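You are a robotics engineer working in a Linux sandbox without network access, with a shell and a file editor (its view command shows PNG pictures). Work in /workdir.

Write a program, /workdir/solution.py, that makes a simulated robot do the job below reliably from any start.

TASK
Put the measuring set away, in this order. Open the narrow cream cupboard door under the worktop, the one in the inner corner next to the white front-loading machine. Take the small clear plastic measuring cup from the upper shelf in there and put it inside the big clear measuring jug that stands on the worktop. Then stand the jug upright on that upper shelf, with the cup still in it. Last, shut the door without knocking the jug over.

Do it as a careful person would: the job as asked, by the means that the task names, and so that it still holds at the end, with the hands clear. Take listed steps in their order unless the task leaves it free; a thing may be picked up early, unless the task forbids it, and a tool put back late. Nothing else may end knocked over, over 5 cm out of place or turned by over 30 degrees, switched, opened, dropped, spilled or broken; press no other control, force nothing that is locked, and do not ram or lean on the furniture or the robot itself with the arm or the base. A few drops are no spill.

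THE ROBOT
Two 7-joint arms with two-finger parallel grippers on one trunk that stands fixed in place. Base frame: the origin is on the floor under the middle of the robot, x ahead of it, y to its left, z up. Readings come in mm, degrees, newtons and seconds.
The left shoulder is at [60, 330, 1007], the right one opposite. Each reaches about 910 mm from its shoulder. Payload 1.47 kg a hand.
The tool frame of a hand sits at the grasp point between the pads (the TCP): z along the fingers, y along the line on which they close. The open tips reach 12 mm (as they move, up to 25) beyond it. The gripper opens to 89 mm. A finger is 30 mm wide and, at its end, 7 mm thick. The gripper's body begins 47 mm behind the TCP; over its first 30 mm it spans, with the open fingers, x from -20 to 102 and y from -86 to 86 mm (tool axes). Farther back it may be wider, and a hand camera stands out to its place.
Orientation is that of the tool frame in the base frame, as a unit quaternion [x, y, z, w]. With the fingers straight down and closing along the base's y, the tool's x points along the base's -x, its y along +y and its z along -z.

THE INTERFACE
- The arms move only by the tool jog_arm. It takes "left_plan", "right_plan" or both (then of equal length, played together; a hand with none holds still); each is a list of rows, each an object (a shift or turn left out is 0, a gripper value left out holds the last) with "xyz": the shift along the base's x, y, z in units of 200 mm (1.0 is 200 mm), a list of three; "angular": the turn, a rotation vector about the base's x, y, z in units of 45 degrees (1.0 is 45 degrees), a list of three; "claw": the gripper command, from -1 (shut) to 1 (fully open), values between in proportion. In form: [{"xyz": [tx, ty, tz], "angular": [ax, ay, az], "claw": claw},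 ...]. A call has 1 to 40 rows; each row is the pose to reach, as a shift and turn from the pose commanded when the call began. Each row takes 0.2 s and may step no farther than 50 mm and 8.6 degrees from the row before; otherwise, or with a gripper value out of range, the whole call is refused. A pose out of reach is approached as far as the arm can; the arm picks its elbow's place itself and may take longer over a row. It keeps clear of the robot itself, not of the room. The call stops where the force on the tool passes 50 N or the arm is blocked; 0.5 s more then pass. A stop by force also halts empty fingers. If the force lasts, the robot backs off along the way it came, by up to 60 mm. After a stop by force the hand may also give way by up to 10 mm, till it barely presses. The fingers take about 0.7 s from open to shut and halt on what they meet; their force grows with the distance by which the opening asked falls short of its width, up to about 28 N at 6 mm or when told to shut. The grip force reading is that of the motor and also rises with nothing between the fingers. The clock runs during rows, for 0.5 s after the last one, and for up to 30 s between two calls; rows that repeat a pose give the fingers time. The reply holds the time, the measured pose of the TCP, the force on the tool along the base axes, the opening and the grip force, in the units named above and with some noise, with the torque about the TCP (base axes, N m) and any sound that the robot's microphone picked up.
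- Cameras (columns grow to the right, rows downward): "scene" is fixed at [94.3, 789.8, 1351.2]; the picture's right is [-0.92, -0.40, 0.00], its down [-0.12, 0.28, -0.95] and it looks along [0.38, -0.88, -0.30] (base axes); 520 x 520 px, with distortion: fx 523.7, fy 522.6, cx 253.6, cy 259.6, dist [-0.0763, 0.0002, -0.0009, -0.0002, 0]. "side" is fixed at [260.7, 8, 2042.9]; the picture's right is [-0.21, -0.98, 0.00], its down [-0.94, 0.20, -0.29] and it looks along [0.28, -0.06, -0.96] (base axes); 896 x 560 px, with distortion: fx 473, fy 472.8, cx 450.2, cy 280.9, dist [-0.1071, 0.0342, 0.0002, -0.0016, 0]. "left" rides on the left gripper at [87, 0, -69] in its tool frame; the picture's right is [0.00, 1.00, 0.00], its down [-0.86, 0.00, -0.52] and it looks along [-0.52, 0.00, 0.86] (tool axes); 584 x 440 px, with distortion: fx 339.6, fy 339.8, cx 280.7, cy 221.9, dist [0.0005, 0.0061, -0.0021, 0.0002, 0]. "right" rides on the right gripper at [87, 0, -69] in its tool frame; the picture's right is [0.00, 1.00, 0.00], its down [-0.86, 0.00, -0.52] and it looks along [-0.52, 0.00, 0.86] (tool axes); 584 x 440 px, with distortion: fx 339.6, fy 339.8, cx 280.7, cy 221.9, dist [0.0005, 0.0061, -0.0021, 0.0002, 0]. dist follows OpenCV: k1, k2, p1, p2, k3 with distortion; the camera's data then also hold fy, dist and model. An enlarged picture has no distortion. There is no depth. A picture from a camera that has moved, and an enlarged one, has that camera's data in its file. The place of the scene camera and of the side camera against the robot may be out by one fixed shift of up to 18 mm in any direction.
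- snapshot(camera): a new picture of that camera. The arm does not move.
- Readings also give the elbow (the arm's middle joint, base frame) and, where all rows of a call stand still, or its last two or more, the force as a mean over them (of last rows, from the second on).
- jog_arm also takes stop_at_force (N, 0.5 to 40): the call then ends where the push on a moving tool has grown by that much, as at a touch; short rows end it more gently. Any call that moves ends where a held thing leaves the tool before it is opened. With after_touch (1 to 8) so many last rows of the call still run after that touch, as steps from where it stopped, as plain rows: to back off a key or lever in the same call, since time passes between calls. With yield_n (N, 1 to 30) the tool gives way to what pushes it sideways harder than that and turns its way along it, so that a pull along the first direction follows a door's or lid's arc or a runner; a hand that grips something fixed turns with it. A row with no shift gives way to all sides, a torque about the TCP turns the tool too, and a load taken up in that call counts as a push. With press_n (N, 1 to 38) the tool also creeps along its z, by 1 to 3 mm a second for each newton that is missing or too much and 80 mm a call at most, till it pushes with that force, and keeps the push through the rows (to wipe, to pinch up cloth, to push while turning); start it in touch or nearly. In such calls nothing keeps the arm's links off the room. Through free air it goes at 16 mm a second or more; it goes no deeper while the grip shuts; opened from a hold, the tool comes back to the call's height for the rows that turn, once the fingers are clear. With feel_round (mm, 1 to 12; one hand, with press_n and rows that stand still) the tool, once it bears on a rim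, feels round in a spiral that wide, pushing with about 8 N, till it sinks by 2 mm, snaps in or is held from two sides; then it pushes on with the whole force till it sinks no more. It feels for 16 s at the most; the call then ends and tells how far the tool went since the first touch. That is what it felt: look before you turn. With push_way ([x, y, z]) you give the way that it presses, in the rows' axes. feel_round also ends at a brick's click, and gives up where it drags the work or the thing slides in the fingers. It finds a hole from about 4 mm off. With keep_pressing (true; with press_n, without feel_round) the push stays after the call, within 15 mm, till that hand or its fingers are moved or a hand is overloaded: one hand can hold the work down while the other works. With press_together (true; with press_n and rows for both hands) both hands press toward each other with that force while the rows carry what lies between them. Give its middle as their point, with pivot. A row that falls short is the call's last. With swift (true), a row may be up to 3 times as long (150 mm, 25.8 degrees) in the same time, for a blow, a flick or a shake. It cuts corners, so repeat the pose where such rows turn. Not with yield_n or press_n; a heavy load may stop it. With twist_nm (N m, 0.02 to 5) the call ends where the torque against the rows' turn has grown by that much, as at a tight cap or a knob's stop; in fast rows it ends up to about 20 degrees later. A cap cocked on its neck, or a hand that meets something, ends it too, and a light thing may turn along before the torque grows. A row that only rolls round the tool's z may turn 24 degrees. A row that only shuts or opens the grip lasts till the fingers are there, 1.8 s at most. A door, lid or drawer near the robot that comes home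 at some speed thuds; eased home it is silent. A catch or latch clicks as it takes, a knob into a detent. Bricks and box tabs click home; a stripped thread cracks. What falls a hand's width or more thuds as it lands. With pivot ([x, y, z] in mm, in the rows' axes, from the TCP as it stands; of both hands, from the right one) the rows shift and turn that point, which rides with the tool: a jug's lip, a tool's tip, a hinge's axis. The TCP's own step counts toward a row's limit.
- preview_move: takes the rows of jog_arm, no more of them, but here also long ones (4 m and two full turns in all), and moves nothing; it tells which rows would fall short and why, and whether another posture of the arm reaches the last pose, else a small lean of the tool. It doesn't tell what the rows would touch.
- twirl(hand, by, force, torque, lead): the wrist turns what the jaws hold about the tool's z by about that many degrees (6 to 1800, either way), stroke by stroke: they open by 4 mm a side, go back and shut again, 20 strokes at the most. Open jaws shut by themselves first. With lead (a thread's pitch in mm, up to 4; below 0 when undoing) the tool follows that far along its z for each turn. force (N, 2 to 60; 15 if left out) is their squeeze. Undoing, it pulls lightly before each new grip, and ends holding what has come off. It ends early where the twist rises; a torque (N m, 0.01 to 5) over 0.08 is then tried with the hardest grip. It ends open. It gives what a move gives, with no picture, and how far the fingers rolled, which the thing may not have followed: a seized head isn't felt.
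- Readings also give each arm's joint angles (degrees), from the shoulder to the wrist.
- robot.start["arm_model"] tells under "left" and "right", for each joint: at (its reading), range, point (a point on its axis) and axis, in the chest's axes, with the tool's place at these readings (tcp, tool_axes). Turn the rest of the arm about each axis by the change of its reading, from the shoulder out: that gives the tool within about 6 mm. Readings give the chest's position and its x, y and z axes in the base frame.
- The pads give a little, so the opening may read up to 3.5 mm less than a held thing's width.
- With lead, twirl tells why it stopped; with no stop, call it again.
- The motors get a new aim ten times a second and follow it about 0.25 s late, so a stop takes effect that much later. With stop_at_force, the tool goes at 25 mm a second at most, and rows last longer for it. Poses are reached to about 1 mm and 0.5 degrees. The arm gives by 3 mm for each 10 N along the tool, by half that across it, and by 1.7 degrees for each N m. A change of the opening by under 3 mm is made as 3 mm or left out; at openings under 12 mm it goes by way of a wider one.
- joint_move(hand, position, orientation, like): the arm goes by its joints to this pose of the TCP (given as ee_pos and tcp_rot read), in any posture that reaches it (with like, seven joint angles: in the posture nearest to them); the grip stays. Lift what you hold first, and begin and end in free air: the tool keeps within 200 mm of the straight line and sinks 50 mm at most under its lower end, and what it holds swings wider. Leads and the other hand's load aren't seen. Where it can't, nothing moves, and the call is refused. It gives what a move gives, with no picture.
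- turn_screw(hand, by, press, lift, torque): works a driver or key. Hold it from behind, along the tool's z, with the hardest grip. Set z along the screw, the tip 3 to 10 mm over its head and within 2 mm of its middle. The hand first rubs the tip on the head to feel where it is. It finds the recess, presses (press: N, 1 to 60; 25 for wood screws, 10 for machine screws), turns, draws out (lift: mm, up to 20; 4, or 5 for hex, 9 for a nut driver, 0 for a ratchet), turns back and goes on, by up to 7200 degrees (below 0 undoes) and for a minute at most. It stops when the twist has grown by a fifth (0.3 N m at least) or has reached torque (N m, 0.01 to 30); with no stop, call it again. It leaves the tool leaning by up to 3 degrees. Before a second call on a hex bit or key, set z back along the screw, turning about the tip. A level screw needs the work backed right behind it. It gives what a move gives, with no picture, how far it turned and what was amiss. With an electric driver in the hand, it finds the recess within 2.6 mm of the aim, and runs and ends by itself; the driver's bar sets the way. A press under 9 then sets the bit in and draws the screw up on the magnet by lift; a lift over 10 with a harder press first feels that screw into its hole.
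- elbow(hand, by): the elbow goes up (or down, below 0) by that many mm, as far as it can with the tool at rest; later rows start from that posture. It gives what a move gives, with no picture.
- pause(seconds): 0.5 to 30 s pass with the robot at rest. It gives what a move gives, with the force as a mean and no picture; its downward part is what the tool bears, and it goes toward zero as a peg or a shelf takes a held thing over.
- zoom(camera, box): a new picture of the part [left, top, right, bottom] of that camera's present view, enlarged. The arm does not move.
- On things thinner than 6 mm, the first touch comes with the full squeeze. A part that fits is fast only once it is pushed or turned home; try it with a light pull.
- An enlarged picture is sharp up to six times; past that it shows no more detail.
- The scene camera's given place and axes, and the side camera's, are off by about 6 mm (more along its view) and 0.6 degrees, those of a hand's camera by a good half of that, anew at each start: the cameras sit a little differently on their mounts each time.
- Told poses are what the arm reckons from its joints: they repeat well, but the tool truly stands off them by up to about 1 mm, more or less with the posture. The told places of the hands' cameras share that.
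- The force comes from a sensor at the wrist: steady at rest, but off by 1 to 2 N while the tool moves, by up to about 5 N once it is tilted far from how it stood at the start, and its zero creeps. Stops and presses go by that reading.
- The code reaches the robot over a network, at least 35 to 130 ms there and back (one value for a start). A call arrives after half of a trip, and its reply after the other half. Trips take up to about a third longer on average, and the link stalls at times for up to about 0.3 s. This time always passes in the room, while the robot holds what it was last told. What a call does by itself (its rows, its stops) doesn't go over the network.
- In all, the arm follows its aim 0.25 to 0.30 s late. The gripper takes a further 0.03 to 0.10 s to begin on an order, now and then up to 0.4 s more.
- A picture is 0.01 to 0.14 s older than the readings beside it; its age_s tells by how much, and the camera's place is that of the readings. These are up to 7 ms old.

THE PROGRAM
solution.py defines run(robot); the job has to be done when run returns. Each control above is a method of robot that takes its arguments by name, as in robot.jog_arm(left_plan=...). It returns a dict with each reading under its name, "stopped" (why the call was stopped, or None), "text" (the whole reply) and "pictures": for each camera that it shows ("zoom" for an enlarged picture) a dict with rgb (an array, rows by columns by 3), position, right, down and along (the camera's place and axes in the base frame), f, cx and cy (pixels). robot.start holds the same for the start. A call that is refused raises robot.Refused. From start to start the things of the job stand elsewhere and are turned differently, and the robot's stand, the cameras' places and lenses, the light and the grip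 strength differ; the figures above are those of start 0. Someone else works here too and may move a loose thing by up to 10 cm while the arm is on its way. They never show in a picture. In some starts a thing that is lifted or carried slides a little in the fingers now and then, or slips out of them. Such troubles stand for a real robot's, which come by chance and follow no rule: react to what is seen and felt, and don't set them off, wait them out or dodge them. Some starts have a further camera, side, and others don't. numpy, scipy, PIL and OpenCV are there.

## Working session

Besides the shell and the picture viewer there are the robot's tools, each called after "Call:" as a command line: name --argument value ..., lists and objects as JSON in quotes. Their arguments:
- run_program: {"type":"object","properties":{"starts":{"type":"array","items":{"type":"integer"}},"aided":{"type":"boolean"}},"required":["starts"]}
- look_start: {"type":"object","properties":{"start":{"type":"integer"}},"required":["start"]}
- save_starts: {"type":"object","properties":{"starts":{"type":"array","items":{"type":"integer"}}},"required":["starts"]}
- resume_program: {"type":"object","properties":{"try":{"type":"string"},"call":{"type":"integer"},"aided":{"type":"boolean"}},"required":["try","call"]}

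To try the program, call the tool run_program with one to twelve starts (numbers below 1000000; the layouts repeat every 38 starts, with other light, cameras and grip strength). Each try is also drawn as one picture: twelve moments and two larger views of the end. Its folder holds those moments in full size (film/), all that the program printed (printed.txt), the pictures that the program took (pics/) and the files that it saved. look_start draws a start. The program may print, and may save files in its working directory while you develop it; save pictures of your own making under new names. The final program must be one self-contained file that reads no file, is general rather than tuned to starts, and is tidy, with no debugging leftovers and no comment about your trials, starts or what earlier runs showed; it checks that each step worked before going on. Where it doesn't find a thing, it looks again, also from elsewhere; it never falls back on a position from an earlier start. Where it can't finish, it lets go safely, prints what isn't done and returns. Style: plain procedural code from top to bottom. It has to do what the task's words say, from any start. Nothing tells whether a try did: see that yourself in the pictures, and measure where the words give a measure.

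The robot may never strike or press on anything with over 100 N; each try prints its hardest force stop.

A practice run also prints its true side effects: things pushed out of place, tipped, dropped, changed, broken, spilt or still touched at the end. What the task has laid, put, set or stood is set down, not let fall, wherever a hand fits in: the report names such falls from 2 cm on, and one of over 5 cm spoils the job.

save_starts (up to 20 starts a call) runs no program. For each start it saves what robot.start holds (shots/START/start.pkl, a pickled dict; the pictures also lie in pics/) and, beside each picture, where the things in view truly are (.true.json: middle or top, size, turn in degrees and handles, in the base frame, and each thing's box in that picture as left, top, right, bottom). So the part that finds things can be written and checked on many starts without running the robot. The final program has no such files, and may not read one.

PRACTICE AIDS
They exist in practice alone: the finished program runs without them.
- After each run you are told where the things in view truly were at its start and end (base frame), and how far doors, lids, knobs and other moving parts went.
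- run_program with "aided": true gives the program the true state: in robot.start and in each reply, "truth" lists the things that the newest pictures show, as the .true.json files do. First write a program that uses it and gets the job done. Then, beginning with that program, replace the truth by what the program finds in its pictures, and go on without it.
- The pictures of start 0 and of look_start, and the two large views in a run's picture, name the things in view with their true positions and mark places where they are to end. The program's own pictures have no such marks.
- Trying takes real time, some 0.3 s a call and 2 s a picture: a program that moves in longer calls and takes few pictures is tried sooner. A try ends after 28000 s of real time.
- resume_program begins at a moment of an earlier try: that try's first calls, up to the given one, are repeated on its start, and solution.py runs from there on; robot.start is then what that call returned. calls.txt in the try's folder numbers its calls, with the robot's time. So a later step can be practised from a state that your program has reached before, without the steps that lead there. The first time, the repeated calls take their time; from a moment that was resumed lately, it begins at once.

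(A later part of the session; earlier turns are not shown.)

```bash
cd /workdir/dev; cat src/10_head.py src/20_plan.py src/30_move.py
```

```text
"""Put the measuring set away: open the corner cupboard, put the small cup into the jug,
stand the jug on the upper shelf and shut the door.

Lengths are in mm, angles in degrees, poses are 4x4 matrices. All work is done in the room frame,
which is found from the pictures: its origin is on the floor under the door's hinge, x points into
the cupboard, y to the left (toward the white machine) and z up.
"""
import cv2
import numpy as np
from scipy import ndimage, optimize, spatial
from scipy.sparse import csgraph
from scipy.spatial.transform import Rotation

SIDES = ("left", "right")

# The furniture.
WORKTOP, WORKTOP_UNDERSIDE, SHELF = 936.0, 896.0, 533.0
WALLS = np.array([-351.0, -18.0])
WORKTOP_CORNER = np.array([-21.0, 37.0])
DOOR_WIDTH, DOOR_THICKNESS, DOOR_TOP = 368.0, 18.0, 892.0
AJAR, DOOR_WIDEST = 22.0, 70.0
KNOB, KNOB_WIDTH = np.array([-24.0, -331.0, 852.0]), 33.0
FURNITURE = [
    ((-22, -1095, 896), (690, 700, 936)),       # worktop over the cupboard
    ((-2500, 37, 0), (0, 700, 945)),            # worktop over the machines
    ((-1300, -15, 0), (0, 700, 860)),           # machines with their controls
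    ((-1300, -55, 220), (-100, 700, 720)),      # their doors
    ((-2500, 320, 1380), (300, 700, 2400)),     # wall cupboards
    ((-2500, 400, 0), (700, 900, 2400)),        # wall and what stands along it
    ((-2, -1070, 0), (600, -369, 900)),         # next cupboard
    ((-42, -830, 832), (0, -770, 872)),         # its knob
    ((19, -400, 0), (600, -351, 900)),          # right wall of the corner cupboard
    ((19, -18, 0), (600, 700, 900)),            # left wall
    ((19, -400, 875), (600, 0, 900)),           # top rail
    ((63, -400, 0), (600, 0, 533)),             # upper shelf
]
DOOR = [((0, -DOOR_WIDTH, 170), (DOOR_THICKNESS, 0, DOOR_TOP)), ((-38, -348, 835), (0, -314, 869))]

# The loose things, in frames at the middle of their feet; the jug's x points to its handle.
CUP_HEIGHT, JUG_HEIGHT, JUG_RIM, JUG_FLOOR, JUG_TAPER, JUG_SPOUT = 75.0, 145.3, 59.7, 4.0, 4.5, 12.0
PROFILES = {"cup": [(14.5, 0), (21.7, CUP_HEIGHT)], "jug": [(44, 0), (49.2, 5), (JUG_RIM, JUG_HEIGHT)]}
HANDLE = np.array([[58, 134.5, 11, 5.5], [80, 132.6, 11.4, 5.5], [92, 126.6, 11.4, 5.5], [96.8, 112, 11.2, 5.5],
                   [92.8, 37, 11.2, 5], [92.8, 30, 7, 3.5], [92.8, 27, 0, 0]])      # x, z, half width, half thickness
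POSTS = {"cup": [(0, 24, 75)], "jug": [(0, 62, 145), (-45, 28, 145), (85, 18, 135)], "plant": [(0, 110, 230)]}
LOADS = {"cup": [(0, 0, 14, 23), (0, 0, 40, 22), (0, 0, 64, 25)],
         "jug": [(-12, 0, 12, 36), (0, 0, 55, 53), (0, 0, 90, 56), (-58, 0, 132, 14), (86, 0, 120, 18), (93, 0, 34, 14)]
         + [(radius * np.cos(a), radius * np.sin(a), z, 15) for radius, z in ((36, 13), (46, 132)) for a in np.r_[0:6:0.785]]}
CUP_GAP, JUG_GAP, SPREAD_GAP = 66.0, 48.0, 17.0

# The robot: boxes in the base frame, rows of balls (link, from, to, radius) on the upright arm,
# measured from its shoulder, and balls (x, y, z, radius) in the tool frame.
TRUNK = [((-145, -480, 675), (172, 480, 740)), ((-90, -90, 0), (90, 90, 700)),
         ((-140, -30, 700), (-80, 30, 1600)), ((-150, -100, 1520), (0, 100, 1635))]
ARM = [(0, (0, 0, -110), (0, 0, 0), 48), (0, (0, 50, 0), (0, 50, 0), 50),
       (1, (0, 75, 0), (0, 75, 100), 50), (1, (0, 38, 145), (0, 38, 145), 48), (1, (0, 0, 125), (0, 0, 200), 47),
       (2, (25, 10, 245), (52, 20, 293), 47), (2, (52, -25, 293), (52, -25, 293), 47),
       (3, (52, -65, 293), (0, -55, 375), 45), (3, (-10, -25, 415), (-10, -25, 415), 43),
       (3, (-25, 0, 405), (-25, 0, 500), 42),
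       (4, (-25, -20, 535), (-25, -52, 595), 36),
       (5, (-25, -45, 635), (-25, 25, 635), 41), (5, (-62, 10, 655), (-62, 10, 655), 42),
       (5, (-101, 0, 625), (-101, 0, 720), 41)]
HAND = [(0, 14, -130, 40), (0, -14, -130, 40), (0, 24, -98, 33), (0, -24, -98, 33), (0, 32, -68, 24),
        (0, -32, -68, 24), (0, 0, -68, 24), (-36, 0, -108, 27), (94, 0, -81, 22), (62, 0, -105, 14)]
ARM_BALLS = np.array([(link, *centre, radius) for link, a, b, radius in ARM
                      for centre in np.linspace(a, b, 1 + int(np.ceil(np.linalg.norm(np.subtract(a, b)) / radius)))])
CAMERA = np.array([[0, -0.856, -0.517, 87], [1, 0, 0, 0], [0, -0.517, 0.856, -69], [0, 0, 0, 1]])
FINGER_OUTLINE = [(15, 7.5, -3), (15, 7.5, 10.5), (15, 2, 10.5), (13, 0, 10.5), (-13, 0, 10.5), (-14.5, 0, 8), (-14.5, 0, -27)]
FINGER_SECTIONS = [(0, 0, 8), (38, 0, 14), (48, 0, 32), (75, 10, 60)]      # behind the tip; from, to outside the pad
WIDE_OPEN = 89.0
STRIDES = np.array([4, 4, 3, 3, 1.5, 1.5, 0.7])     # mm that the arm sweeps for a degree of each joint
SPACING = np.array([3, 4, 2, 3, 2, 4, 2])           # how much each joint counts in telling postures apart

# Pictures: weights of the logarithms of red, green and blue by which things stand out, and the blurs of a search.
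GREYER, YELLOWER, DARKER, UNTINTED = (-1, 0, 1), (0.5, 0.5, -1), (-1, -1, -1), (0, 0, 0)
BLURS = (6.0, 3.0, 1.5, 0.6)

# How a level is looked over: its middle, half its size, and the camera's distances, yaws, pitches and rolls.
LOOKOUTS = {WORKTOP: ((280, -280), (300, 580), (680, 830), (-30, 50), (35, 50), (-30, 30)),
            SHELF: ((270, -185), (205, 150), (520, 660), (-5, 22), (26, 40), (-180, 180))}

# Margins of a planned motion: the least that is accepted, and what counts as ample.
LEAST, AMPLE = 10.0, 30.0
DICE = 9        # random numbers that pick one of a task's ways
LEAD_IN = 7     # steps of a way that lead from the cupboard's mouth to the work inside


# ---------------------------------------------------------------- poses

def shift(x=0.0, y=0.0, z=0.0):
    x, y, z = np.broadcast_arrays(x, y, z)
    pose = np.tile(np.eye(4), x.shape + (1, 1))
    pose[..., :3, 3] = np.stack([x, y, z], -1)
    return pose


def spin(axis, degrees):
    i, j = {"x": (1, 2), "y": (2, 0), "z": (0, 1)}[axis]
    angle = np.radians(degrees)
    pose = np.tile(np.eye(4), np.shape(angle) + (1, 1))
    pose[..., i, i] = pose[..., j, j] = np.cos(angle)
    pose[..., j, i] = np.sin(angle)
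    pose[..., i, j] = -np.sin(angle)
    return pose


def aim(yaw, pitch, roll=0.0):
    """A tool that points along yaw and pitch degrees below level; with no roll its camera is on top."""
    return spin("z", yaw) @ spin("y", np.add(pitch, 90)) @ spin("z", np.add(roll, 180))


def heading_of(direction):
    return np.degrees(np.arctan2(direction[1], direction[0]))


def apply(pose, points):
    return points @ np.swapaxes(pose[..., :3, :3], -1, -2) + pose[..., None, :3, 3]


def difference(a, b):
    """The shift and the rotation vector that lead from pose a to pose b."""
    turn = b[..., :3, :3] @ np.swapaxes(a[..., :3, :3], -1, -2)
    vector = Rotation.from_matrix(turn.reshape(-1, 3, 3)).as_rotvec(degrees=True)
    return b[..., :3, 3] - a[..., :3, 3], vector.reshape(turn.shape[:-1])


def between(a, b, step=25.0, turn_step=5.0):
    """Poses on the straight way from a (left out) to b."""
    move, turn = difference(a, b)
    count = max(1, int(np.ceil(max(np.linalg.norm(move) / step, np.linalg.norm(turn) / turn_step))))
    part = np.arange(1, count + 1)[:, None] / count
    poses = shift(*(a[:3, 3] + part * move).T)
    poses[:, :3, :3] = Rotation.from_rotvec(part * turn, degrees=True).as_matrix() @ a[:3, :3]
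    return poses


# ---------------------------------------------------------------- kinematics

def upright_arm(start, side):
    """The arm's joint axes and tool pose in the base frame with all joints at zero."""
    model = start["arm_model"][side]
    points = np.array(model["point"]) + start["chest position"]
    axes = np.array(model["axis"]) / np.linalg.norm(model["axis"], axis=1)[:, None]
    tool = shift(*np.add(model["tcp"], start["chest position"]))
    tool[:3, :3] = Rotation.from_matrix(np.transpose(model["tool_axes"])).as_matrix()
    for i in range(7):
        back = np.eye(4)
        back[:3, :3] = Rotation.from_rotvec(-axes[i] * model["at"][i], degrees=True).as_matrix()
        back = shift(*points[i]) @ back @ shift(*-points[i])
        points[i:], axes[i:], tool = apply(back, points[i:]), axes[i:] @ back[:3, :3].T, back @ tool
    return {"points": points, "axes": axes, "tool": tool, "balls": ARM_BALLS[:, 1:4] + points[0],
            "range": np.transpose(model["range"])}


def set_room(job, room):
    """Take the room frame's pose in the base frame, and express both arms in the room frame."""
    base = np.linalg.inv(room)
    job["room"], job["base"], job["arms"] = room, base, {}
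    for side in SIDES:
        arm = upright_arm(job["start"], side)
        job["arms"][side] = {"points": apply(base, arm["points"]), "axes": arm["axes"] @ base[:3, :3].T,
                             "tool": base @ arm["tool"], "balls": apply(base, arm["balls"]), "range": arm["range"]}


def link_frames(arm, joints):
    """For many postures at once: each link's turn, and where its joint's point has gone."""
    sines, cosines = np.sin(np.radians(joints)), np.cos(np.radians(joints))
    turn = np.tile(np.eye(3), (len(joints), 1))
    point = np.tile(arm["points"][0], len(joints))
    turns, points = [], []
    for i, (x, y, z) in enumerate(arm["axes"]):
        point = point + turn @ (arm["points"][i] - arm["points"][max(i - 1, 0)])
        cross = np.array([[0, -z, y], [z, 0, -x], [-y, x, 0]])
        once = turn @ cross
        turn = turn + sines[:, i].repeat(3)[:, None] * once + (1 - cosines[:, i]).repeat(3)[:, None] * (once @ cross)
        turns.append(turn)
        points.append(point)
    return turns, points


def forward(arm, joints):
    """Tool poses and Jacobians (lengths in units of 300 mm) of many postures."""
    turns, points = link_frames(arm, joints)
    pose = shift(*(points[6] + turns[6] @ (arm["tool"][:3, 3] - arm["points"][6])).reshape(-1, 3).T)
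    pose[:, :3, :3] = (turns[6] @ arm["tool"][:3, :3]).reshape(-1, 3, 3)
    axes = np.stack([turn @ axis for turn, axis in zip(turns, arm["axes"])], -1).reshape(-1, 3, 7)
    levers = (pose[:, :3, 3:] - np.stack(points, -1).reshape(-1, 3, 7)) / 300
    return pose, np.concatenate([np.cross(axes, levers, axis=1), axes], 1)


def least_motion(jacobian, error, damping=1e-4):
    """The smallest joint motion that takes up the error, and how far the posture is from a singular one."""
    transposed = np.swapaxes(jacobian, 1, 2)
    inverse = np.linalg.inv(jacobian @ transposed + np.reshape(damping, (-1, 1, 1)) * np.eye(6))
    return np.degrees(transposed @ (inverse @ error[..., None]))[..., 0], np.einsum("nii->n", inverse) ** -0.5


def solve(arm, joints, poses):
    """Postures that reach the poses, searched from the given ones, and by how much each misses."""
    for _ in range(22):
        reached, jacobian = forward(arm, joints)
        move, turn = difference(reached, poses)
        error = np.hstack([move / 300, np.radians(turn)])
        size = np.linalg.norm(error, axis=1)
        change = least_motion(jacobian, error, 1e-4 + 0.02 * size ** 2)[0]
        change *= 35 / np.maximum(35, np.abs(change).max(1, keepdims=True))
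        joints = np.clip(joints + change, arm["range"][0] + 6, arm["range"][1] - 6)
    return joints, size


def follow(arm, joints, ways):
    """The postures that jog_arm goes through along ways of tool poses, and their distance from singular."""
    joints = np.broadcast_to(joints, (len(ways), 7))
    postures, eases = [], []
    for poses in np.swapaxes(ways, 0, 1):
        for _ in range(2):
            reached, jacobian = forward(arm, joints)
            turn = poses[:, :3, :3] @ np.swapaxes(reached[:, :3, :3], 1, 2)
            turn = (turn - np.swapaxes(turn, 1, 2))[:, [2, 0, 1], [1, 2, 0]] / 2
            error = np.hstack([(poses[:, :3, 3] - reached[:, :3, 3]) / 300, turn])
            change, ease = least_motion(jacobian, error)
            joints = joints + change.clip(-25, 25)
        postures.append(joints)
        eases.append(ease - np.maximum(np.linalg.norm(error, axis=1) - 0.05, 0))
    return np.stack(postures, 1), np.stack(eases, 1)


def elbow_height(arm, joints):
    return link_frames(arm, joints)[1][3][2::3]


def raising(arm, joints):
    """The joint motion, one degree long, that raises the elbow and leaves the tool at rest."""
    free = np.linalg.svd(forward(arm, joints)[1])[2][:, -1]
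    return free * np.sign(elbow_height(arm, joints + free) - elbow_height(arm, joints))[:, None]


def swing(arm, joints, wanted):
    """The postures gone through as the elbow swings toward the wanted ones; it can't pass its highest or lowest place."""
    poses = forward(arm, joints)[0][:, None]
    postures, eases = [], []
    for left in range(5, 0, -1):
        free = raising(arm, joints)
        ahead = joints + free * (((wanted - joints) * free).sum(1, keepdims=True) / left).clip(-25, 25)
        posture, ease = follow(arm, ahead, poses)
        onward = raising(arm, posture[:, 0])
        before, after = (elbow_height(arm, at + way) - elbow_height(arm, at - way)
                         for at, way in ((joints, free), (posture[:, 0], onward)))
        steep = (before > 0.1) & (after > np.minimum(before, 0.5)) & ((free * onward).sum(1) > 0)
        joints = np.where(steep[:, None], posture[:, 0], joints)
        postures.append(joints)
        eases.append(ease[:, 0])
    return np.stack(postures, 1), np.stack(eases, 1)


# ---------------------------------------------------------------- clearance

def tip_reach(gap):
    """How far the finger tips stand beyond the TCP at this opening."""
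    return 25 - 13 * (gap / WIDE_OPEN) ** 2


def finger_balls(gap):
    tip = tip_reach(gap)
    return [(x, sign * (gap / 2 + out), tip - back, radius) for sign in (1, -1) for x, out, back, radius in
            ((8, 3, 7, 7), (-8, 3, 7, 7), (0, 3, 28, 14), (0, 12, 55, 15), (0, 28, 80, 15))]


def body_balls(arm, joints, riding):
    """Centres (3, postures, balls) and radii of the arm's balls and of those that ride with the tool."""
    turns, points = link_frames(arm, joints)
    parts = [(turns[i] @ (arm["balls"][ARM_BALLS[:, 0] == i] - arm["points"][i]).T + points[i][:, None])
             for i in range(6)]
    parts.append(turns[6] @ (apply(arm["tool"], riding[:, :3]) - arm["points"][6]).T + points[6][:, None])
    centres = np.hstack(parts).reshape(len(joints), 3, -1).transpose(1, 0, 2)
    radii = np.concatenate([ARM_BALLS[:, 4], riding[:, 3]])
    return np.ascontiguousarray(centres, np.float32), radii.astype(np.float32)


def box_distance(centres, boxes):
    nearest = np.float32(1e4)
    for low, high in boxes:
        x, y, z = (np.abs(c - (a + b) / 2) - (b - a) / 2 for c, a, b in zip(centres, low, high))
        outside = np.sqrt(np.maximum(x, 0) ** 2 + np.maximum(y, 0) ** 2 + np.maximum(z, 0) ** 2)
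        nearest = np.minimum(nearest, outside + np.minimum(np.maximum(np.maximum(x, y), z), 0))
    return nearest


def thing_distance(centres, name, pose):
    nearest = np.float32(1e4)
    for along, radius, height in POSTS[name]:
        x, y, z = apply(pose, np.array([[along, 0, height / 2]]))[0].tolist()
< truncated lines 292-424 >
...s=True) + 1e-9
    tips = Rotation.from_rotvec((axis / sine * np.arctan2(sine, (now * wanted).sum(-1, keepdims=True))).reshape(-1, 3))
    poses = poses.copy()
    poses[..., :3, :3] = tips.as_matrix().reshape(*poses.shape[:-2], 3, 3) @ poses[..., :3, :3]
    return poses


def free_margins(job, side, postures, eases):
    """Margins of travel from the present posture, with what the hand holds, allowing for the gaps between steps."""
    room = margins(job, side, postures, eases, job["travel gap"], held_balls(job))
    strides = np.abs(np.diff(postures, axis=1, prepend=postures[:, :1])) @ STRIDES
    leaving = np.maximum(LEAST + 5 - room[:, :1], 0) * np.maximum(1 - strides.cumsum(1) / 150, 0)
    return room + leaving - np.maximum(strides - 25, 0) / 2, strides.sum(1)


def load_balls(name, grasp, lowest=-1e3):
    """The balls of a thing, from a lowest level up, in the tool frame; grasp is the tool in the thing's frame."""
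    balls = np.array(LOADS[name], float)
    balls[:, 2] = np.maximum(balls[:, 2], balls[:, 3] + lowest)
    return np.hstack([apply(np.linalg.inv(grasp), balls[:, :3]), balls[:, 3:]])


def held_balls(job):
    return None if job["held"] is None else load_balls(*job["held"])


def upward(job):
    """The direction, in the tool frame, that has to stay about upright in travel; None if none has to."""
    return job["held"][1][2, :3] if job["held"] is not None and not job["turning over"] else None


def leg_poses(job, side, begins, ends):
    """Tool poses along straight lines from posture to posture; what the hand holds is not tipped on the way."""
    part = np.linspace(0, 1, 16)[:, None]
    part = part - 0.08 * np.sin(2 * np.pi * part)
    lines = begins[:, None] + part * (ends - begins)[:, None]
    poses = forward(job["arms"][side], lines.reshape(-1, 7))[0].reshape(len(ends), -1, 4, 4)
    up = upward(job)
    if up is None:
        return poses
    return tipped(poses, up, ((1 - part) * (poses[:, :1, :3, :3] @ up) + part * (poses[:, -1:, :3, :3] @ up)))


def leg_costs(job, side, begins, ends):
    """Play through legs of a route, the tool's way first and then a swing of the elbow; tight ones cost more."""
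    arm = job["arms"][side]
    moved = follow(arm, begins, leg_poses(job, side, begins, ends))
    postures, eases = (np.concatenate(part, 1) for part in zip(moved, swing(arm, moved[0][:, -1], ends)))
    room, length = free_margins(job, side, postures, eases)
    least = room.min(1) - np.maximum(np.abs(postures[:, -1] - ends) @ STRIDES - 15, 0)
    return np.where(least > LEAST, 150 + length + 5 * np.maximum(AMPLE + 5 - least, 0) ** 2, np.inf)


def stopovers(job, side, begins, ends):
    """Free postures scattered between the begins and the ends, some drawn to the space before the door."""
    arm, random, count = job["arms"][side], job["random"], len(begins)
    seeds = begins + random.beta(0.7, 0.4, (count, 1)) * (ends - begins)
    seeds += random.normal(size=(count, 7)) * random.uniform(2, 25, (count, 1))
    poses = forward(arm, seeds)[0]
    porch = random.uniform([-330, -380, 700], [-120, -120, 1200], (count, 3))
    poses[:, :3, 3] += random.uniform(-0.3, 1.2, (count, 1)).clip(0, 1) * (porch - poses[:, :3, 3])
    if upward(job) is not None:
        poses = tipped(poses, upward(job), np.array([0, 0, 1.0]))
    joints, error = solve(arm, seeds, poses)
    room = margins(job, side, *follow(arm, joints, poses[:, None]), job["travel gap"], held_balls(job))[:, 0]
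    return joints[(error < 3e-3) & (room > random.uniform(LEAST + 4, AMPLE + 10, count))][:60]


def trodden_postures(job, side):
    """The postures of earlier routes in which what the hand holds is about upright."""
    postures = np.array(job["trodden"][side])
    if upward(job) is None:
        return postures
    return postures[forward(job["arms"][side], postures)[0][:, 2, :3] @ upward(job) > 0.92]


def goal_postures(job, side, task):
    """Some of the task's ways, their postures (also mirrored at the shoulder), and what each costs in merit."""
    twins = (task["begins"] * [1, -1, 1, 1, 1, 1, 1] + [0, 180, 0, 180, 180, 180, 180]) % 360 - 180
    postures = np.vstack([task["begins"], twins])
    loss = 25 * np.tile(merits_of(task).max() - merits_of(task), 2)
    far = np.abs(postures - joints_of(job, side)) @ STRIDES + 1e4 * (np.abs(postures).max(1) > 170)
    picks = best_of_each_kind(postures, job["random"].gumbel(0, 6, len(far)) - (loss + far / 2) / 25, 70)
    return task["ways"][picks % len(twins)], postures[picks], loss[picks]


def next_legs(nodes, costs, spent, left, start):
    """Untried legs that may join the two nets, or add a posture to one; short ones first, least tried ends first."""
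    apart = spatial.distance.cdist(nodes * SPACING, nodes * SPACING, "cityblock")
    reached, leads = np.isfinite(spent), np.isfinite(left)
    behind = np.where(reached, spent, (spent + apart).min(1))[:, None]
    ahead = np.where(leads, left, (left + apart).min(1))
    hopeful = (costs == 0) & (apart > 0) & (behind + apart / 2 + ahead + 150 < left[start])
    hopeful[:start] = False
    delay = apart + 12 * (np.isinf(costs).sum(1)[:, None] + np.isinf(costs).sum(0))
    legs = [(start, 0)]
    for kind, haste in ((np.outer(reached, leads), 1), (np.outer(reached, ~reached), 0), (np.outer(~leads, leads), 0)):
        delays = np.where(hopeful & kind, delay + haste * np.isfinite(left[start]) * (behind + ahead) / 2, np.inf)
        pairs = {*enumerate(delays.argmin(1)), *zip(delays.argmin(0), range(len(nodes)))}
        legs += [pair for pair in sorted(pairs, key=lambda pair: delays[pair])[:90] if delays[pair] < np.inf]
    return np.transpose(legs)


def plan_route(job, side, task):
    """Grow nets of legs from here and from the task's beginnings until they meet; a way and the postures up to it."""
    ways, goals, loss = goal_postures(job, side, task)
    random, start = job["random"], len(goals)
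    nodes = np.vstack([goals, joints_of(job, side), trodden_postures(job, side)])
    costs, patience = np.zeros((len(nodes), len(nodes))), 0
    ideal = (np.abs(goals - nodes[start]) @ STRIDES + loss).min()
    for attempt in range(30):
        spent, before = csgraph.dijkstra(costs, indices=start, return_predecessors=True)
        left = (csgraph.dijkstra(costs.T, indices=np.arange(start)) + loss[:, None]).min(0)
        if left[start] < 1.2 * ideal + 450 + 40 * patience ** 2:
            break
        patience += np.isfinite(left[start])
        if attempt:
            ends = random.permutation(np.vstack([random.choice(part, 150) for part in (goals, nodes[np.isfinite(left)])]))
            fresh = stopovers(job, side, random.choice(nodes[np.isfinite(spent)], len(ends)), ends)
            nodes, costs = np.vstack([nodes, fresh]), np.pad(costs, (0, len(fresh)))
            spent, left = (np.append(net, np.full(len(fresh), np.inf)) for net in (spent, left))
        a, b = next_legs(nodes, costs, spent, left, start)
        costs[a, b] = leg_costs(job, side, nodes[a], nodes[b])
    chain = [np.argmin(spent[:start] + loss)]
    while before[chain[0]] >= 0:
        chain.insert(0, before[chain[0]])
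    if chain[0] != start:
        return None
    job["trodden"][side].extend(nodes[chain])
    return {"way": ways[chain[-1]], "postures": nodes[chain]}


# ---------------------------------------------------------------- moving

def joints_of(job, side):
    return np.array(job["reading"][side + "_joint angles"], float)


def gap_of(job, side):
    return job["reading"][side + "_finger_gap"]


def force_on(job, side):
    return job["base"][:3, :3] @ job["reading"][side + "_force"]


def tool_pose(job, side):
    pose = shift(*job["reading"][side + "_ee_pos"])
    pose[:3, :3] = Rotation.from_quat(job["reading"][side + "_tcp_rot"]).as_matrix()
    return job["base"] @ pose


def jog(job, side, poses, **stops):
    """One call of jog_arm through the poses; tells whether it ran to its end."""
    moves, turns = difference(job["room"] @ tool_pose(job, side), job["room"] @ poses)
    rows = [{"xyz": (move / 200).tolist(), "angular": (turn / 45).tolist()} for move, turn in zip(moves, turns)]
    job["reading"] = job["robot"].jog_arm(**{side + "_plan": rows}, **stops)
    return job["reading"]["stopped"] is None


def glide(job, side, poses, speed=30.0, **stops):
    """Move through the poses at up to speed mm a row, easing in and out; tells whether it got to the end."""
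    way = [tool_pose(job, side)]
    for pose in np.reshape(poses, (-1, 4, 4)):
        way.extend(between(way[-1], pose, 1.0, 0.2))
    rows, done = [], 0
    while done < len(way) - 1:
        done += int(min(speed, 3 + np.sqrt(20 * done), 2 + np.sqrt(12 * (len(way) - done))))
        rows.append(way[min(done, len(way) - 1)])
    return all(jog(job, side, part, **stops) for part in np.array_split(rows, (len(rows) + 39) // 40))


def set_gap(job, side, gap):
    job["reading"] = job["robot"].jog_arm(**{side + "_plan": [{"claw": float(2 * gap / WIDE_OPEN - 1)}]})
    return gap_of(job, side)


def set_elbow(job, side, posture):
    """Swing the elbow toward a posture, if there is room; the robot stops 4 mm short of what is asked."""
    arm = job["arms"][side]
    for _ in range(2):
        now = joints_of(job, side)[None]
        postures, eases = swing(arm, now, posture)
        rise = float(elbow_height(arm, postures[:, -1])[0] - elbow_height(arm, now)[0])
        if (abs(rise) < 2 or np.abs(postures[:, -1] - now).max() < 2
                or free_margins(job, side, postures, eases)[0].min() < LEAST - 4):
            return
        job["reading"] = job["robot"].elbow(hand=side, by=rise + 4 * np.sign(rise))


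def settle_elbow(job, side, task, way):
    """Swing the elbow to where the way has the most room; tells whether that is enough."""
    arm, amounts = job["arms"][side], np.linspace(-60, 60, 41)
    joints = np.tile(joints_of(job, side), (len(amounts), 1))
    postures, eases = swing(arm, joints, joints + amounts[:, None] * raising(arm, joints))
    room = np.minimum(free_margins(job, side, postures, eases)[0].min(1),
                      task_margins(job, side, task, np.tile(way, (len(amounts), 1, 1, 1)), postures[:, -1]))
    best = np.argmax(np.minimum(room, AMPLE) - np.abs(amounts) / 10)
    if room[best] > LEAST - 2:
        set_elbow(job, side, postures[best, -1])
    return task_margins(job, side, task, way[None], joints_of(job, side))[0] > LEAST - 3


def make_room(job, side):
    """Go straight out of a tight spot, the way that gains the most room."""
    directions = job["random"].normal(size=(120, 3))
    lengths = np.linspace(0, 140, 15)
    moves = directions.T[:, :, None] / np.linalg.norm(directions, axis=1)[:, None] * lengths
    ways = shift(*moves) @ tool_pose(job, side)
    room = margins(job, side, *follow(job["arms"][side], joints_of(job, side), ways), gap_of(job, side), held_balls(job))
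    lowest = np.minimum.accumulate(room, axis=1)
    merit = np.where(lowest > room[:, :1] - 1, np.minimum(room, 2 * AMPLE) - lengths / 6, -1e3)
    way, step = np.unravel_index(np.argmax(merit), merit.shape)
    if step and room[0, 0] < 1.5 * AMPLE:
        glide(job, side, ways[way, step], 20)


def drive(job, side, task, route):
    """Go along a planned route, checking on the way that the rest of it still has room."""
    arm = job["arms"][side]
    if job["held"] is None and abs(gap_of(job, side) - job["travel gap"]) > 4:
        set_gap(job, side, job["travel gap"])
    postures = route["postures"]
    for leg, posture in zip(leg_poses(job, side, postures[:-1], postures[1:]), postures[1:]):
        if free_margins(job, side, *follow(arm, joints_of(job, side), leg[None]))[0].min() < LEAST - 4:
            return False
        if not glide(job, side, leg, 38 if job["held"] is None else 28):
            return False
        set_elbow(job, side, posture)
    move, turn = difference(tool_pose(job, side), route["way"][0])
    return np.linalg.norm(move) < 8 and np.linalg.norm(turn) < 3 and settle_elbow(job, side, task, route["way"])


def lose_hold(job, side):
    """Note that the held thing has left the hand; it is likely to be below it."""
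    (name, grasp), job["held"] = job["held"], None
    x, y, z = (tool_pose(job, side) @ np.linalg.inv(grasp))[:3, 3]
    job["things"][name], job["sure"][name] = shift(x, y, SHELF if z < WORKTOP_UNDERSIDE else WORKTOP), False


def still_held(job, side):
    if job["held"] is not None and gap_of(job, side) < 1.5:
        lose_hold(job, side)
    return job["held"] is not None


def reach_with(job, side, task):
    """Bring one hand to the beginning of one of the task's ways; that way, or None."""
    loaded = job["held"] is not None
    for _ in range(4 if task else 0):
        job["travel gap"] = gap_of(job, side) if loaded else task["gap"]
        make_room(job, side)
        route = plan_route(job, side, task) or plan_route(job, side, task)
        if route is None:
            return None
        job["parked"].discard(side)
        arrived = drive(job, side, task, route)
        if loaded and not still_held(job, side):
            return None
        if arrived:
            return route["way"]
    return None


def parking_postures(job, dice, side):
    """Folded postures, turned to various sides, and how well each keeps out of the corner."""
    postures = np.hstack(spread(dice, (-100, 40), (-35, -20), (0, 0), (75, 90), (0, 0), (95, 115), (-130, 130)))
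    places = forward(job["arms"][side], postures)[0][:, :2, 3]
    return postures, np.minimum(np.linalg.norm(places - [-100, -300], axis=1), 620) / 5 - np.abs(postures[:, 0]) / 10


def parking_task(job, dice, side):
    postures, liking = parking_postures(job, dice, side)
    return make_task(forward(job["arms"][side], postures)[0][:, None], gap_of(job, side), liking=liking)


def park(job, side):
    if side not in job["parked"] and reach_with(job, side, options(job, side, parking_task, side)) is not None:
        job["parked"].add(side)


def options_alone(job, side, maker, *details):
    """The options that an arm has once the other one is parked."""
    other = SIDES[side == "left"]
    if other not in job["parked"]:
        postures, liking = parking_postures(job, job["random"].random((200, 7)), other)
        job = {**job, "reading": {**job["reading"], other + "_joint angles": postures[np.argmax(liking)]}}
    return options(job, side, maker, *details)


def reach(job, maker, *details):
    """Bring the hand that suits a task best to its beginning; the hand and the way, or two None."""
    ranked = []
    for side in SIDES:
        task = options_alone(job, side, maker, *details)
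        if task:
            ranked.append((merits_of(task).max() - 15 * (side in job["parked"]), side, task))
    for _, side, task in sorted(ranked, key=lambda entry: -entry[0]):
        park(job, SIDES[side == "left"])
        way = reach_with(job, side, task)
        if way is not None:
            return side, way
    return None, None
```

```bash
cd /workdir/dev; sed -n 34,175p src/20_plan.py
```

```text
def thing_distance(centres, name, pose):
    nearest = np.float32(1e4)
    for along, radius, height in POSTS[name]:
        x, y, z = apply(pose, np.array([[along, 0, height / 2]]))[0].tolist()
        out = np.sqrt((centres[0] - x) ** 2 + (centres[1] - y) ** 2) - radius
        over = np.abs(centres[2] - z) - height / 2
        outside = np.sqrt(np.maximum(out, 0) ** 2 + np.maximum(over, 0) ** 2)
        nearest = np.minimum(nearest, outside + np.minimum(np.maximum(out, over), 0))
    return nearest


def ball_distance(a, a_radii, b, b_radii):
    squares = (a * a).sum(0)[:, :, None] + (b * b).sum(0)[:, None] - 2 * a.transpose(1, 2, 0) @ b.transpose(1, 0, 2)
    return ((np.sqrt(np.maximum(squares, 0)) - b_radii).min(2) - a_radii).min(1)


def margins(job, side, postures, eases, gap, load=None, door=None, busy=()):
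    """How much room each posture (ways, steps) has: to the room, the robot, its limits and singularities.

    The hand's way is known better than the arm's, so its distances count more. The hand may touch the
    things that it is busy with; the door only with its fingers.
    """
    arm, other = job["arms"][side], SIDES[side == "left"]
    joints = postures.reshape(-1, 7)
    riding = np.array(HAND + finger_balls(gap))
    hand, fingers, held = len(ARM_BALLS), len(ARM_BALLS) + len(HAND), len(ARM_BALLS) + len(riding)
    centres, radii = body_balls(arm, joints, riding if load is None else np.vstack([riding, load]))

    angle = np.radians(np.broadcast_to(job["door"] if door is None else door, postures.shape[:2]))
    sine, cosine = (f(angle).reshape(-1, 1).astype(np.float32) for f in (np.sin, np.cos))
    x, y, z = centres
    room = box_distance((cosine * x - sine * y, sine * x + cosine * y, z), DOOR)
    if "door" in busy:
        room[:, fingers:held] = 1e4
    room = np.minimum(room, box_distance(centres, FURNITURE + job["unseen"]))
    for name, pose in job["things"].items():
        count = hand if name in busy else len(radii)
        room[:, :count] = np.minimum(room[:, :count], thing_distance(centres[:, :, :count], name, pose))
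    room -= radii
    if busy:
        room[:, hand:] *= 2
        room[:, fingers:held] *= 2

    link = np.concatenate([ARM_BALLS[:, 0], np.full(len(radii) - hand, 6)])
    frame = job["room"].astype(np.float32)
    in_base = np.tensordot(frame[:3, :3], centres[:, :, link > 0], 1) + frame[:3, 3, None, None]
    resting = body_balls(job["arms"][other], joints_of(job, other)[None], np.array(HAND + finger_balls(WIDE_OPEN)))
    outer, inner, middle = link >= 5, link <= 1, (link == 2) | (link == 3)
    least = np.min([
        room[:, link > 0].min(1),
        (box_distance(in_base, TRUNK) - radii[link > 0]).min(1) - 10,
        ball_distance(centres[:, :, link > 1][:, :, ::2], radii[link > 1][::2], resting[0][:, :, ::2], resting[1][::2]) - 45,
        ball_distance(centres[:, :, outer], radii[outer], centres[:, :, inner], radii[inner]) - 10,
        ball_distance(centres[:, :, hand:], radii[hand:], centres[:, :, middle], radii[middle]) - 5,
        3 * (np.minimum(joints - arm["range"][0], arm["range"][1] - joints).min(1) - 4),
        400 * (eases.ravel() - 0.08)], 0)
    return least.reshape(postures.shape[:2])


# ---------------------------------------------------------------- planning

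def spread(dice, *ranges):
    """Columns of dice (numbers from 0 to 1), each spread over its range (low, high)."""
    return [low + (high - low) * dice[:, i:i + 1] for i, (low, high) in enumerate(ranges)]


def make_task(ways, gap, key=0, liking=0.0, load=None, door=None, busy=()):
    """Alternative ways (choices, steps, 4, 4) of doing one thing; key is the step that is hardest to reach."""
    return {"ways": ways, "gap": gap, "key": key, "liking": np.ravel(liking) + np.zeros(len(ways)),
            "load": load, "door": door, "busy": busy}


def task_margins(job, side, task, ways, joints):
    """The least margin along each way when it is begun in the given posture."""
    postures, eases = follow(job["arms"][side], joints, ways)
    room = margins(job, side, postures, eases, task["gap"], task["load"], task["door"], task["busy"]).min(1)
    return np.minimum(room, margins(job, side, postures[:, :1], eases[:, :1], task["gap"], task["load"])[:, 0])


def try_dice(job, side, task, seeds):
    """Search a posture for each way of the task; the ways that got one, the postures and their margins."""
    arm, key = job["arms"][side], task["key"]
    kept = np.argsort(np.linalg.norm(task["ways"][:, key, :3, 3] - arm["points"][0], axis=1) > 908, kind="stable")
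    joints, error = solve(arm, seeds[kept], task["ways"][kept, key])
    solved = np.argsort(error)[:max(10, np.sum(error < 3e-3))]
    kept, joints = kept[solved], joints[solved]
    door = None if task["door"] is None else task["door"][key]
    room = margins(job, side, joints[:, None], np.ones(len(kept)), task["gap"], task["load"], door, task["busy"])
    roomy = np.argsort(-np.minimum(room[:, 0], AMPLE), kind="stable")[:200]
    kept, joints = kept[roomy], joints[roomy]
    begins = follow(arm, joints, task["ways"][kept, key::-1])[0][:, -1]
    return kept, joints, begins, task_margins(job, side, task, task["ways"][kept], begins)


def best_of_each_kind(postures, merit, count):
    """The best postures, shared out among the ways in which the wrist can be bent and wound."""
    order = np.argsort(-merit)
    kinds = (postures[order, 4:] > 0) @ [1, 2, 4]
    ranks = (kinds[:, None] == np.arange(8)).cumsum(0)[np.arange(len(order)), kinds]
    return order[np.argsort(ranks * 150 / count - merit[order])[:count]]


def options(job, side, maker, *details):
    """Breed ways in which this arm can do a task, each with a posture to begin in; None if there are none."""
    random = job["random"]
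    dice, seeds = random.random((2000, DICE)), random.uniform(*job["arms"][side]["range"], (2000, 7))
    stock = job["stock"].get((side, maker), np.zeros((0, DICE + 7)))[-300:]
    dice[:len(stock)], seeds[:len(stock)] = stock[:, :DICE], stock[:, DICE:]
    pool = []
    for generation in range(12):
        task = maker(job, dice, *details)
        kept, joints, begins, room = try_dice(job, side, task, seeds)
        pool.append((dice[kept], joints, begins, room, task["ways"][kept], task["liking"][kept]))
        dice, joints, begins, room, ways, liking = (np.concatenate(part) for part in zip(*pool))
        merit = 2 * np.minimum(room, AMPLE) + (liking - liking.max()) * (room.max() > LEAST + 3)
        parents = best_of_each_kind(joints, merit + random.gumbel(0, 3, len(room)), 30)
        job["stock"][side, maker] = np.vstack([stock, np.hstack([dice, joints])[parents]])
        if generation > 1 and (np.sum(room > AMPLE) > 120 or room.max() < min(-50 + 8 * generation, 0)):
            break
        parents = np.resize(parents, 200)
        dice = 1 - np.abs(1 - np.abs(dice[parents] + random.normal(size=(200, DICE)) * random.uniform(0, 0.15, (200, 1))))
        seeds = joints[parents] + random.normal(size=(200, 7)) * random.uniform(0, 20, (200, 1))
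    good = room > LEAST
    if not good.any():
        return None
    return {**task, "ways": ways[good], "liking": liking[good], "begins": begins[good], "room": room[good]}


def merits_of(task):
    return 2 * np.minimum(task["room"], AMPLE) + task["liking"] if task else np.array([-1e3])


def tipped(poses, up, wanted):
    """The poses tipped so that their direction up (tool frame) points as wanted."""
    now = poses[..., :3, :3] @ up
    axis = np.cross(now, wanted)
    sine = np.linalg.norm(axis, axis=-1, keepdims=True) + 1e-9
    tips = Rotation.from_rotvec((axis / sine * np.arctan2(sine, (now * wanted).sum(-1, keepdims=True))).reshape(-1, 3))
    poses = poses.copy()
    poses[..., :3, :3] = tips.as_matrix().reshape(*poses.shape[:-2], 3, 3) @ poses[..., :3, :3]
    return poses
```

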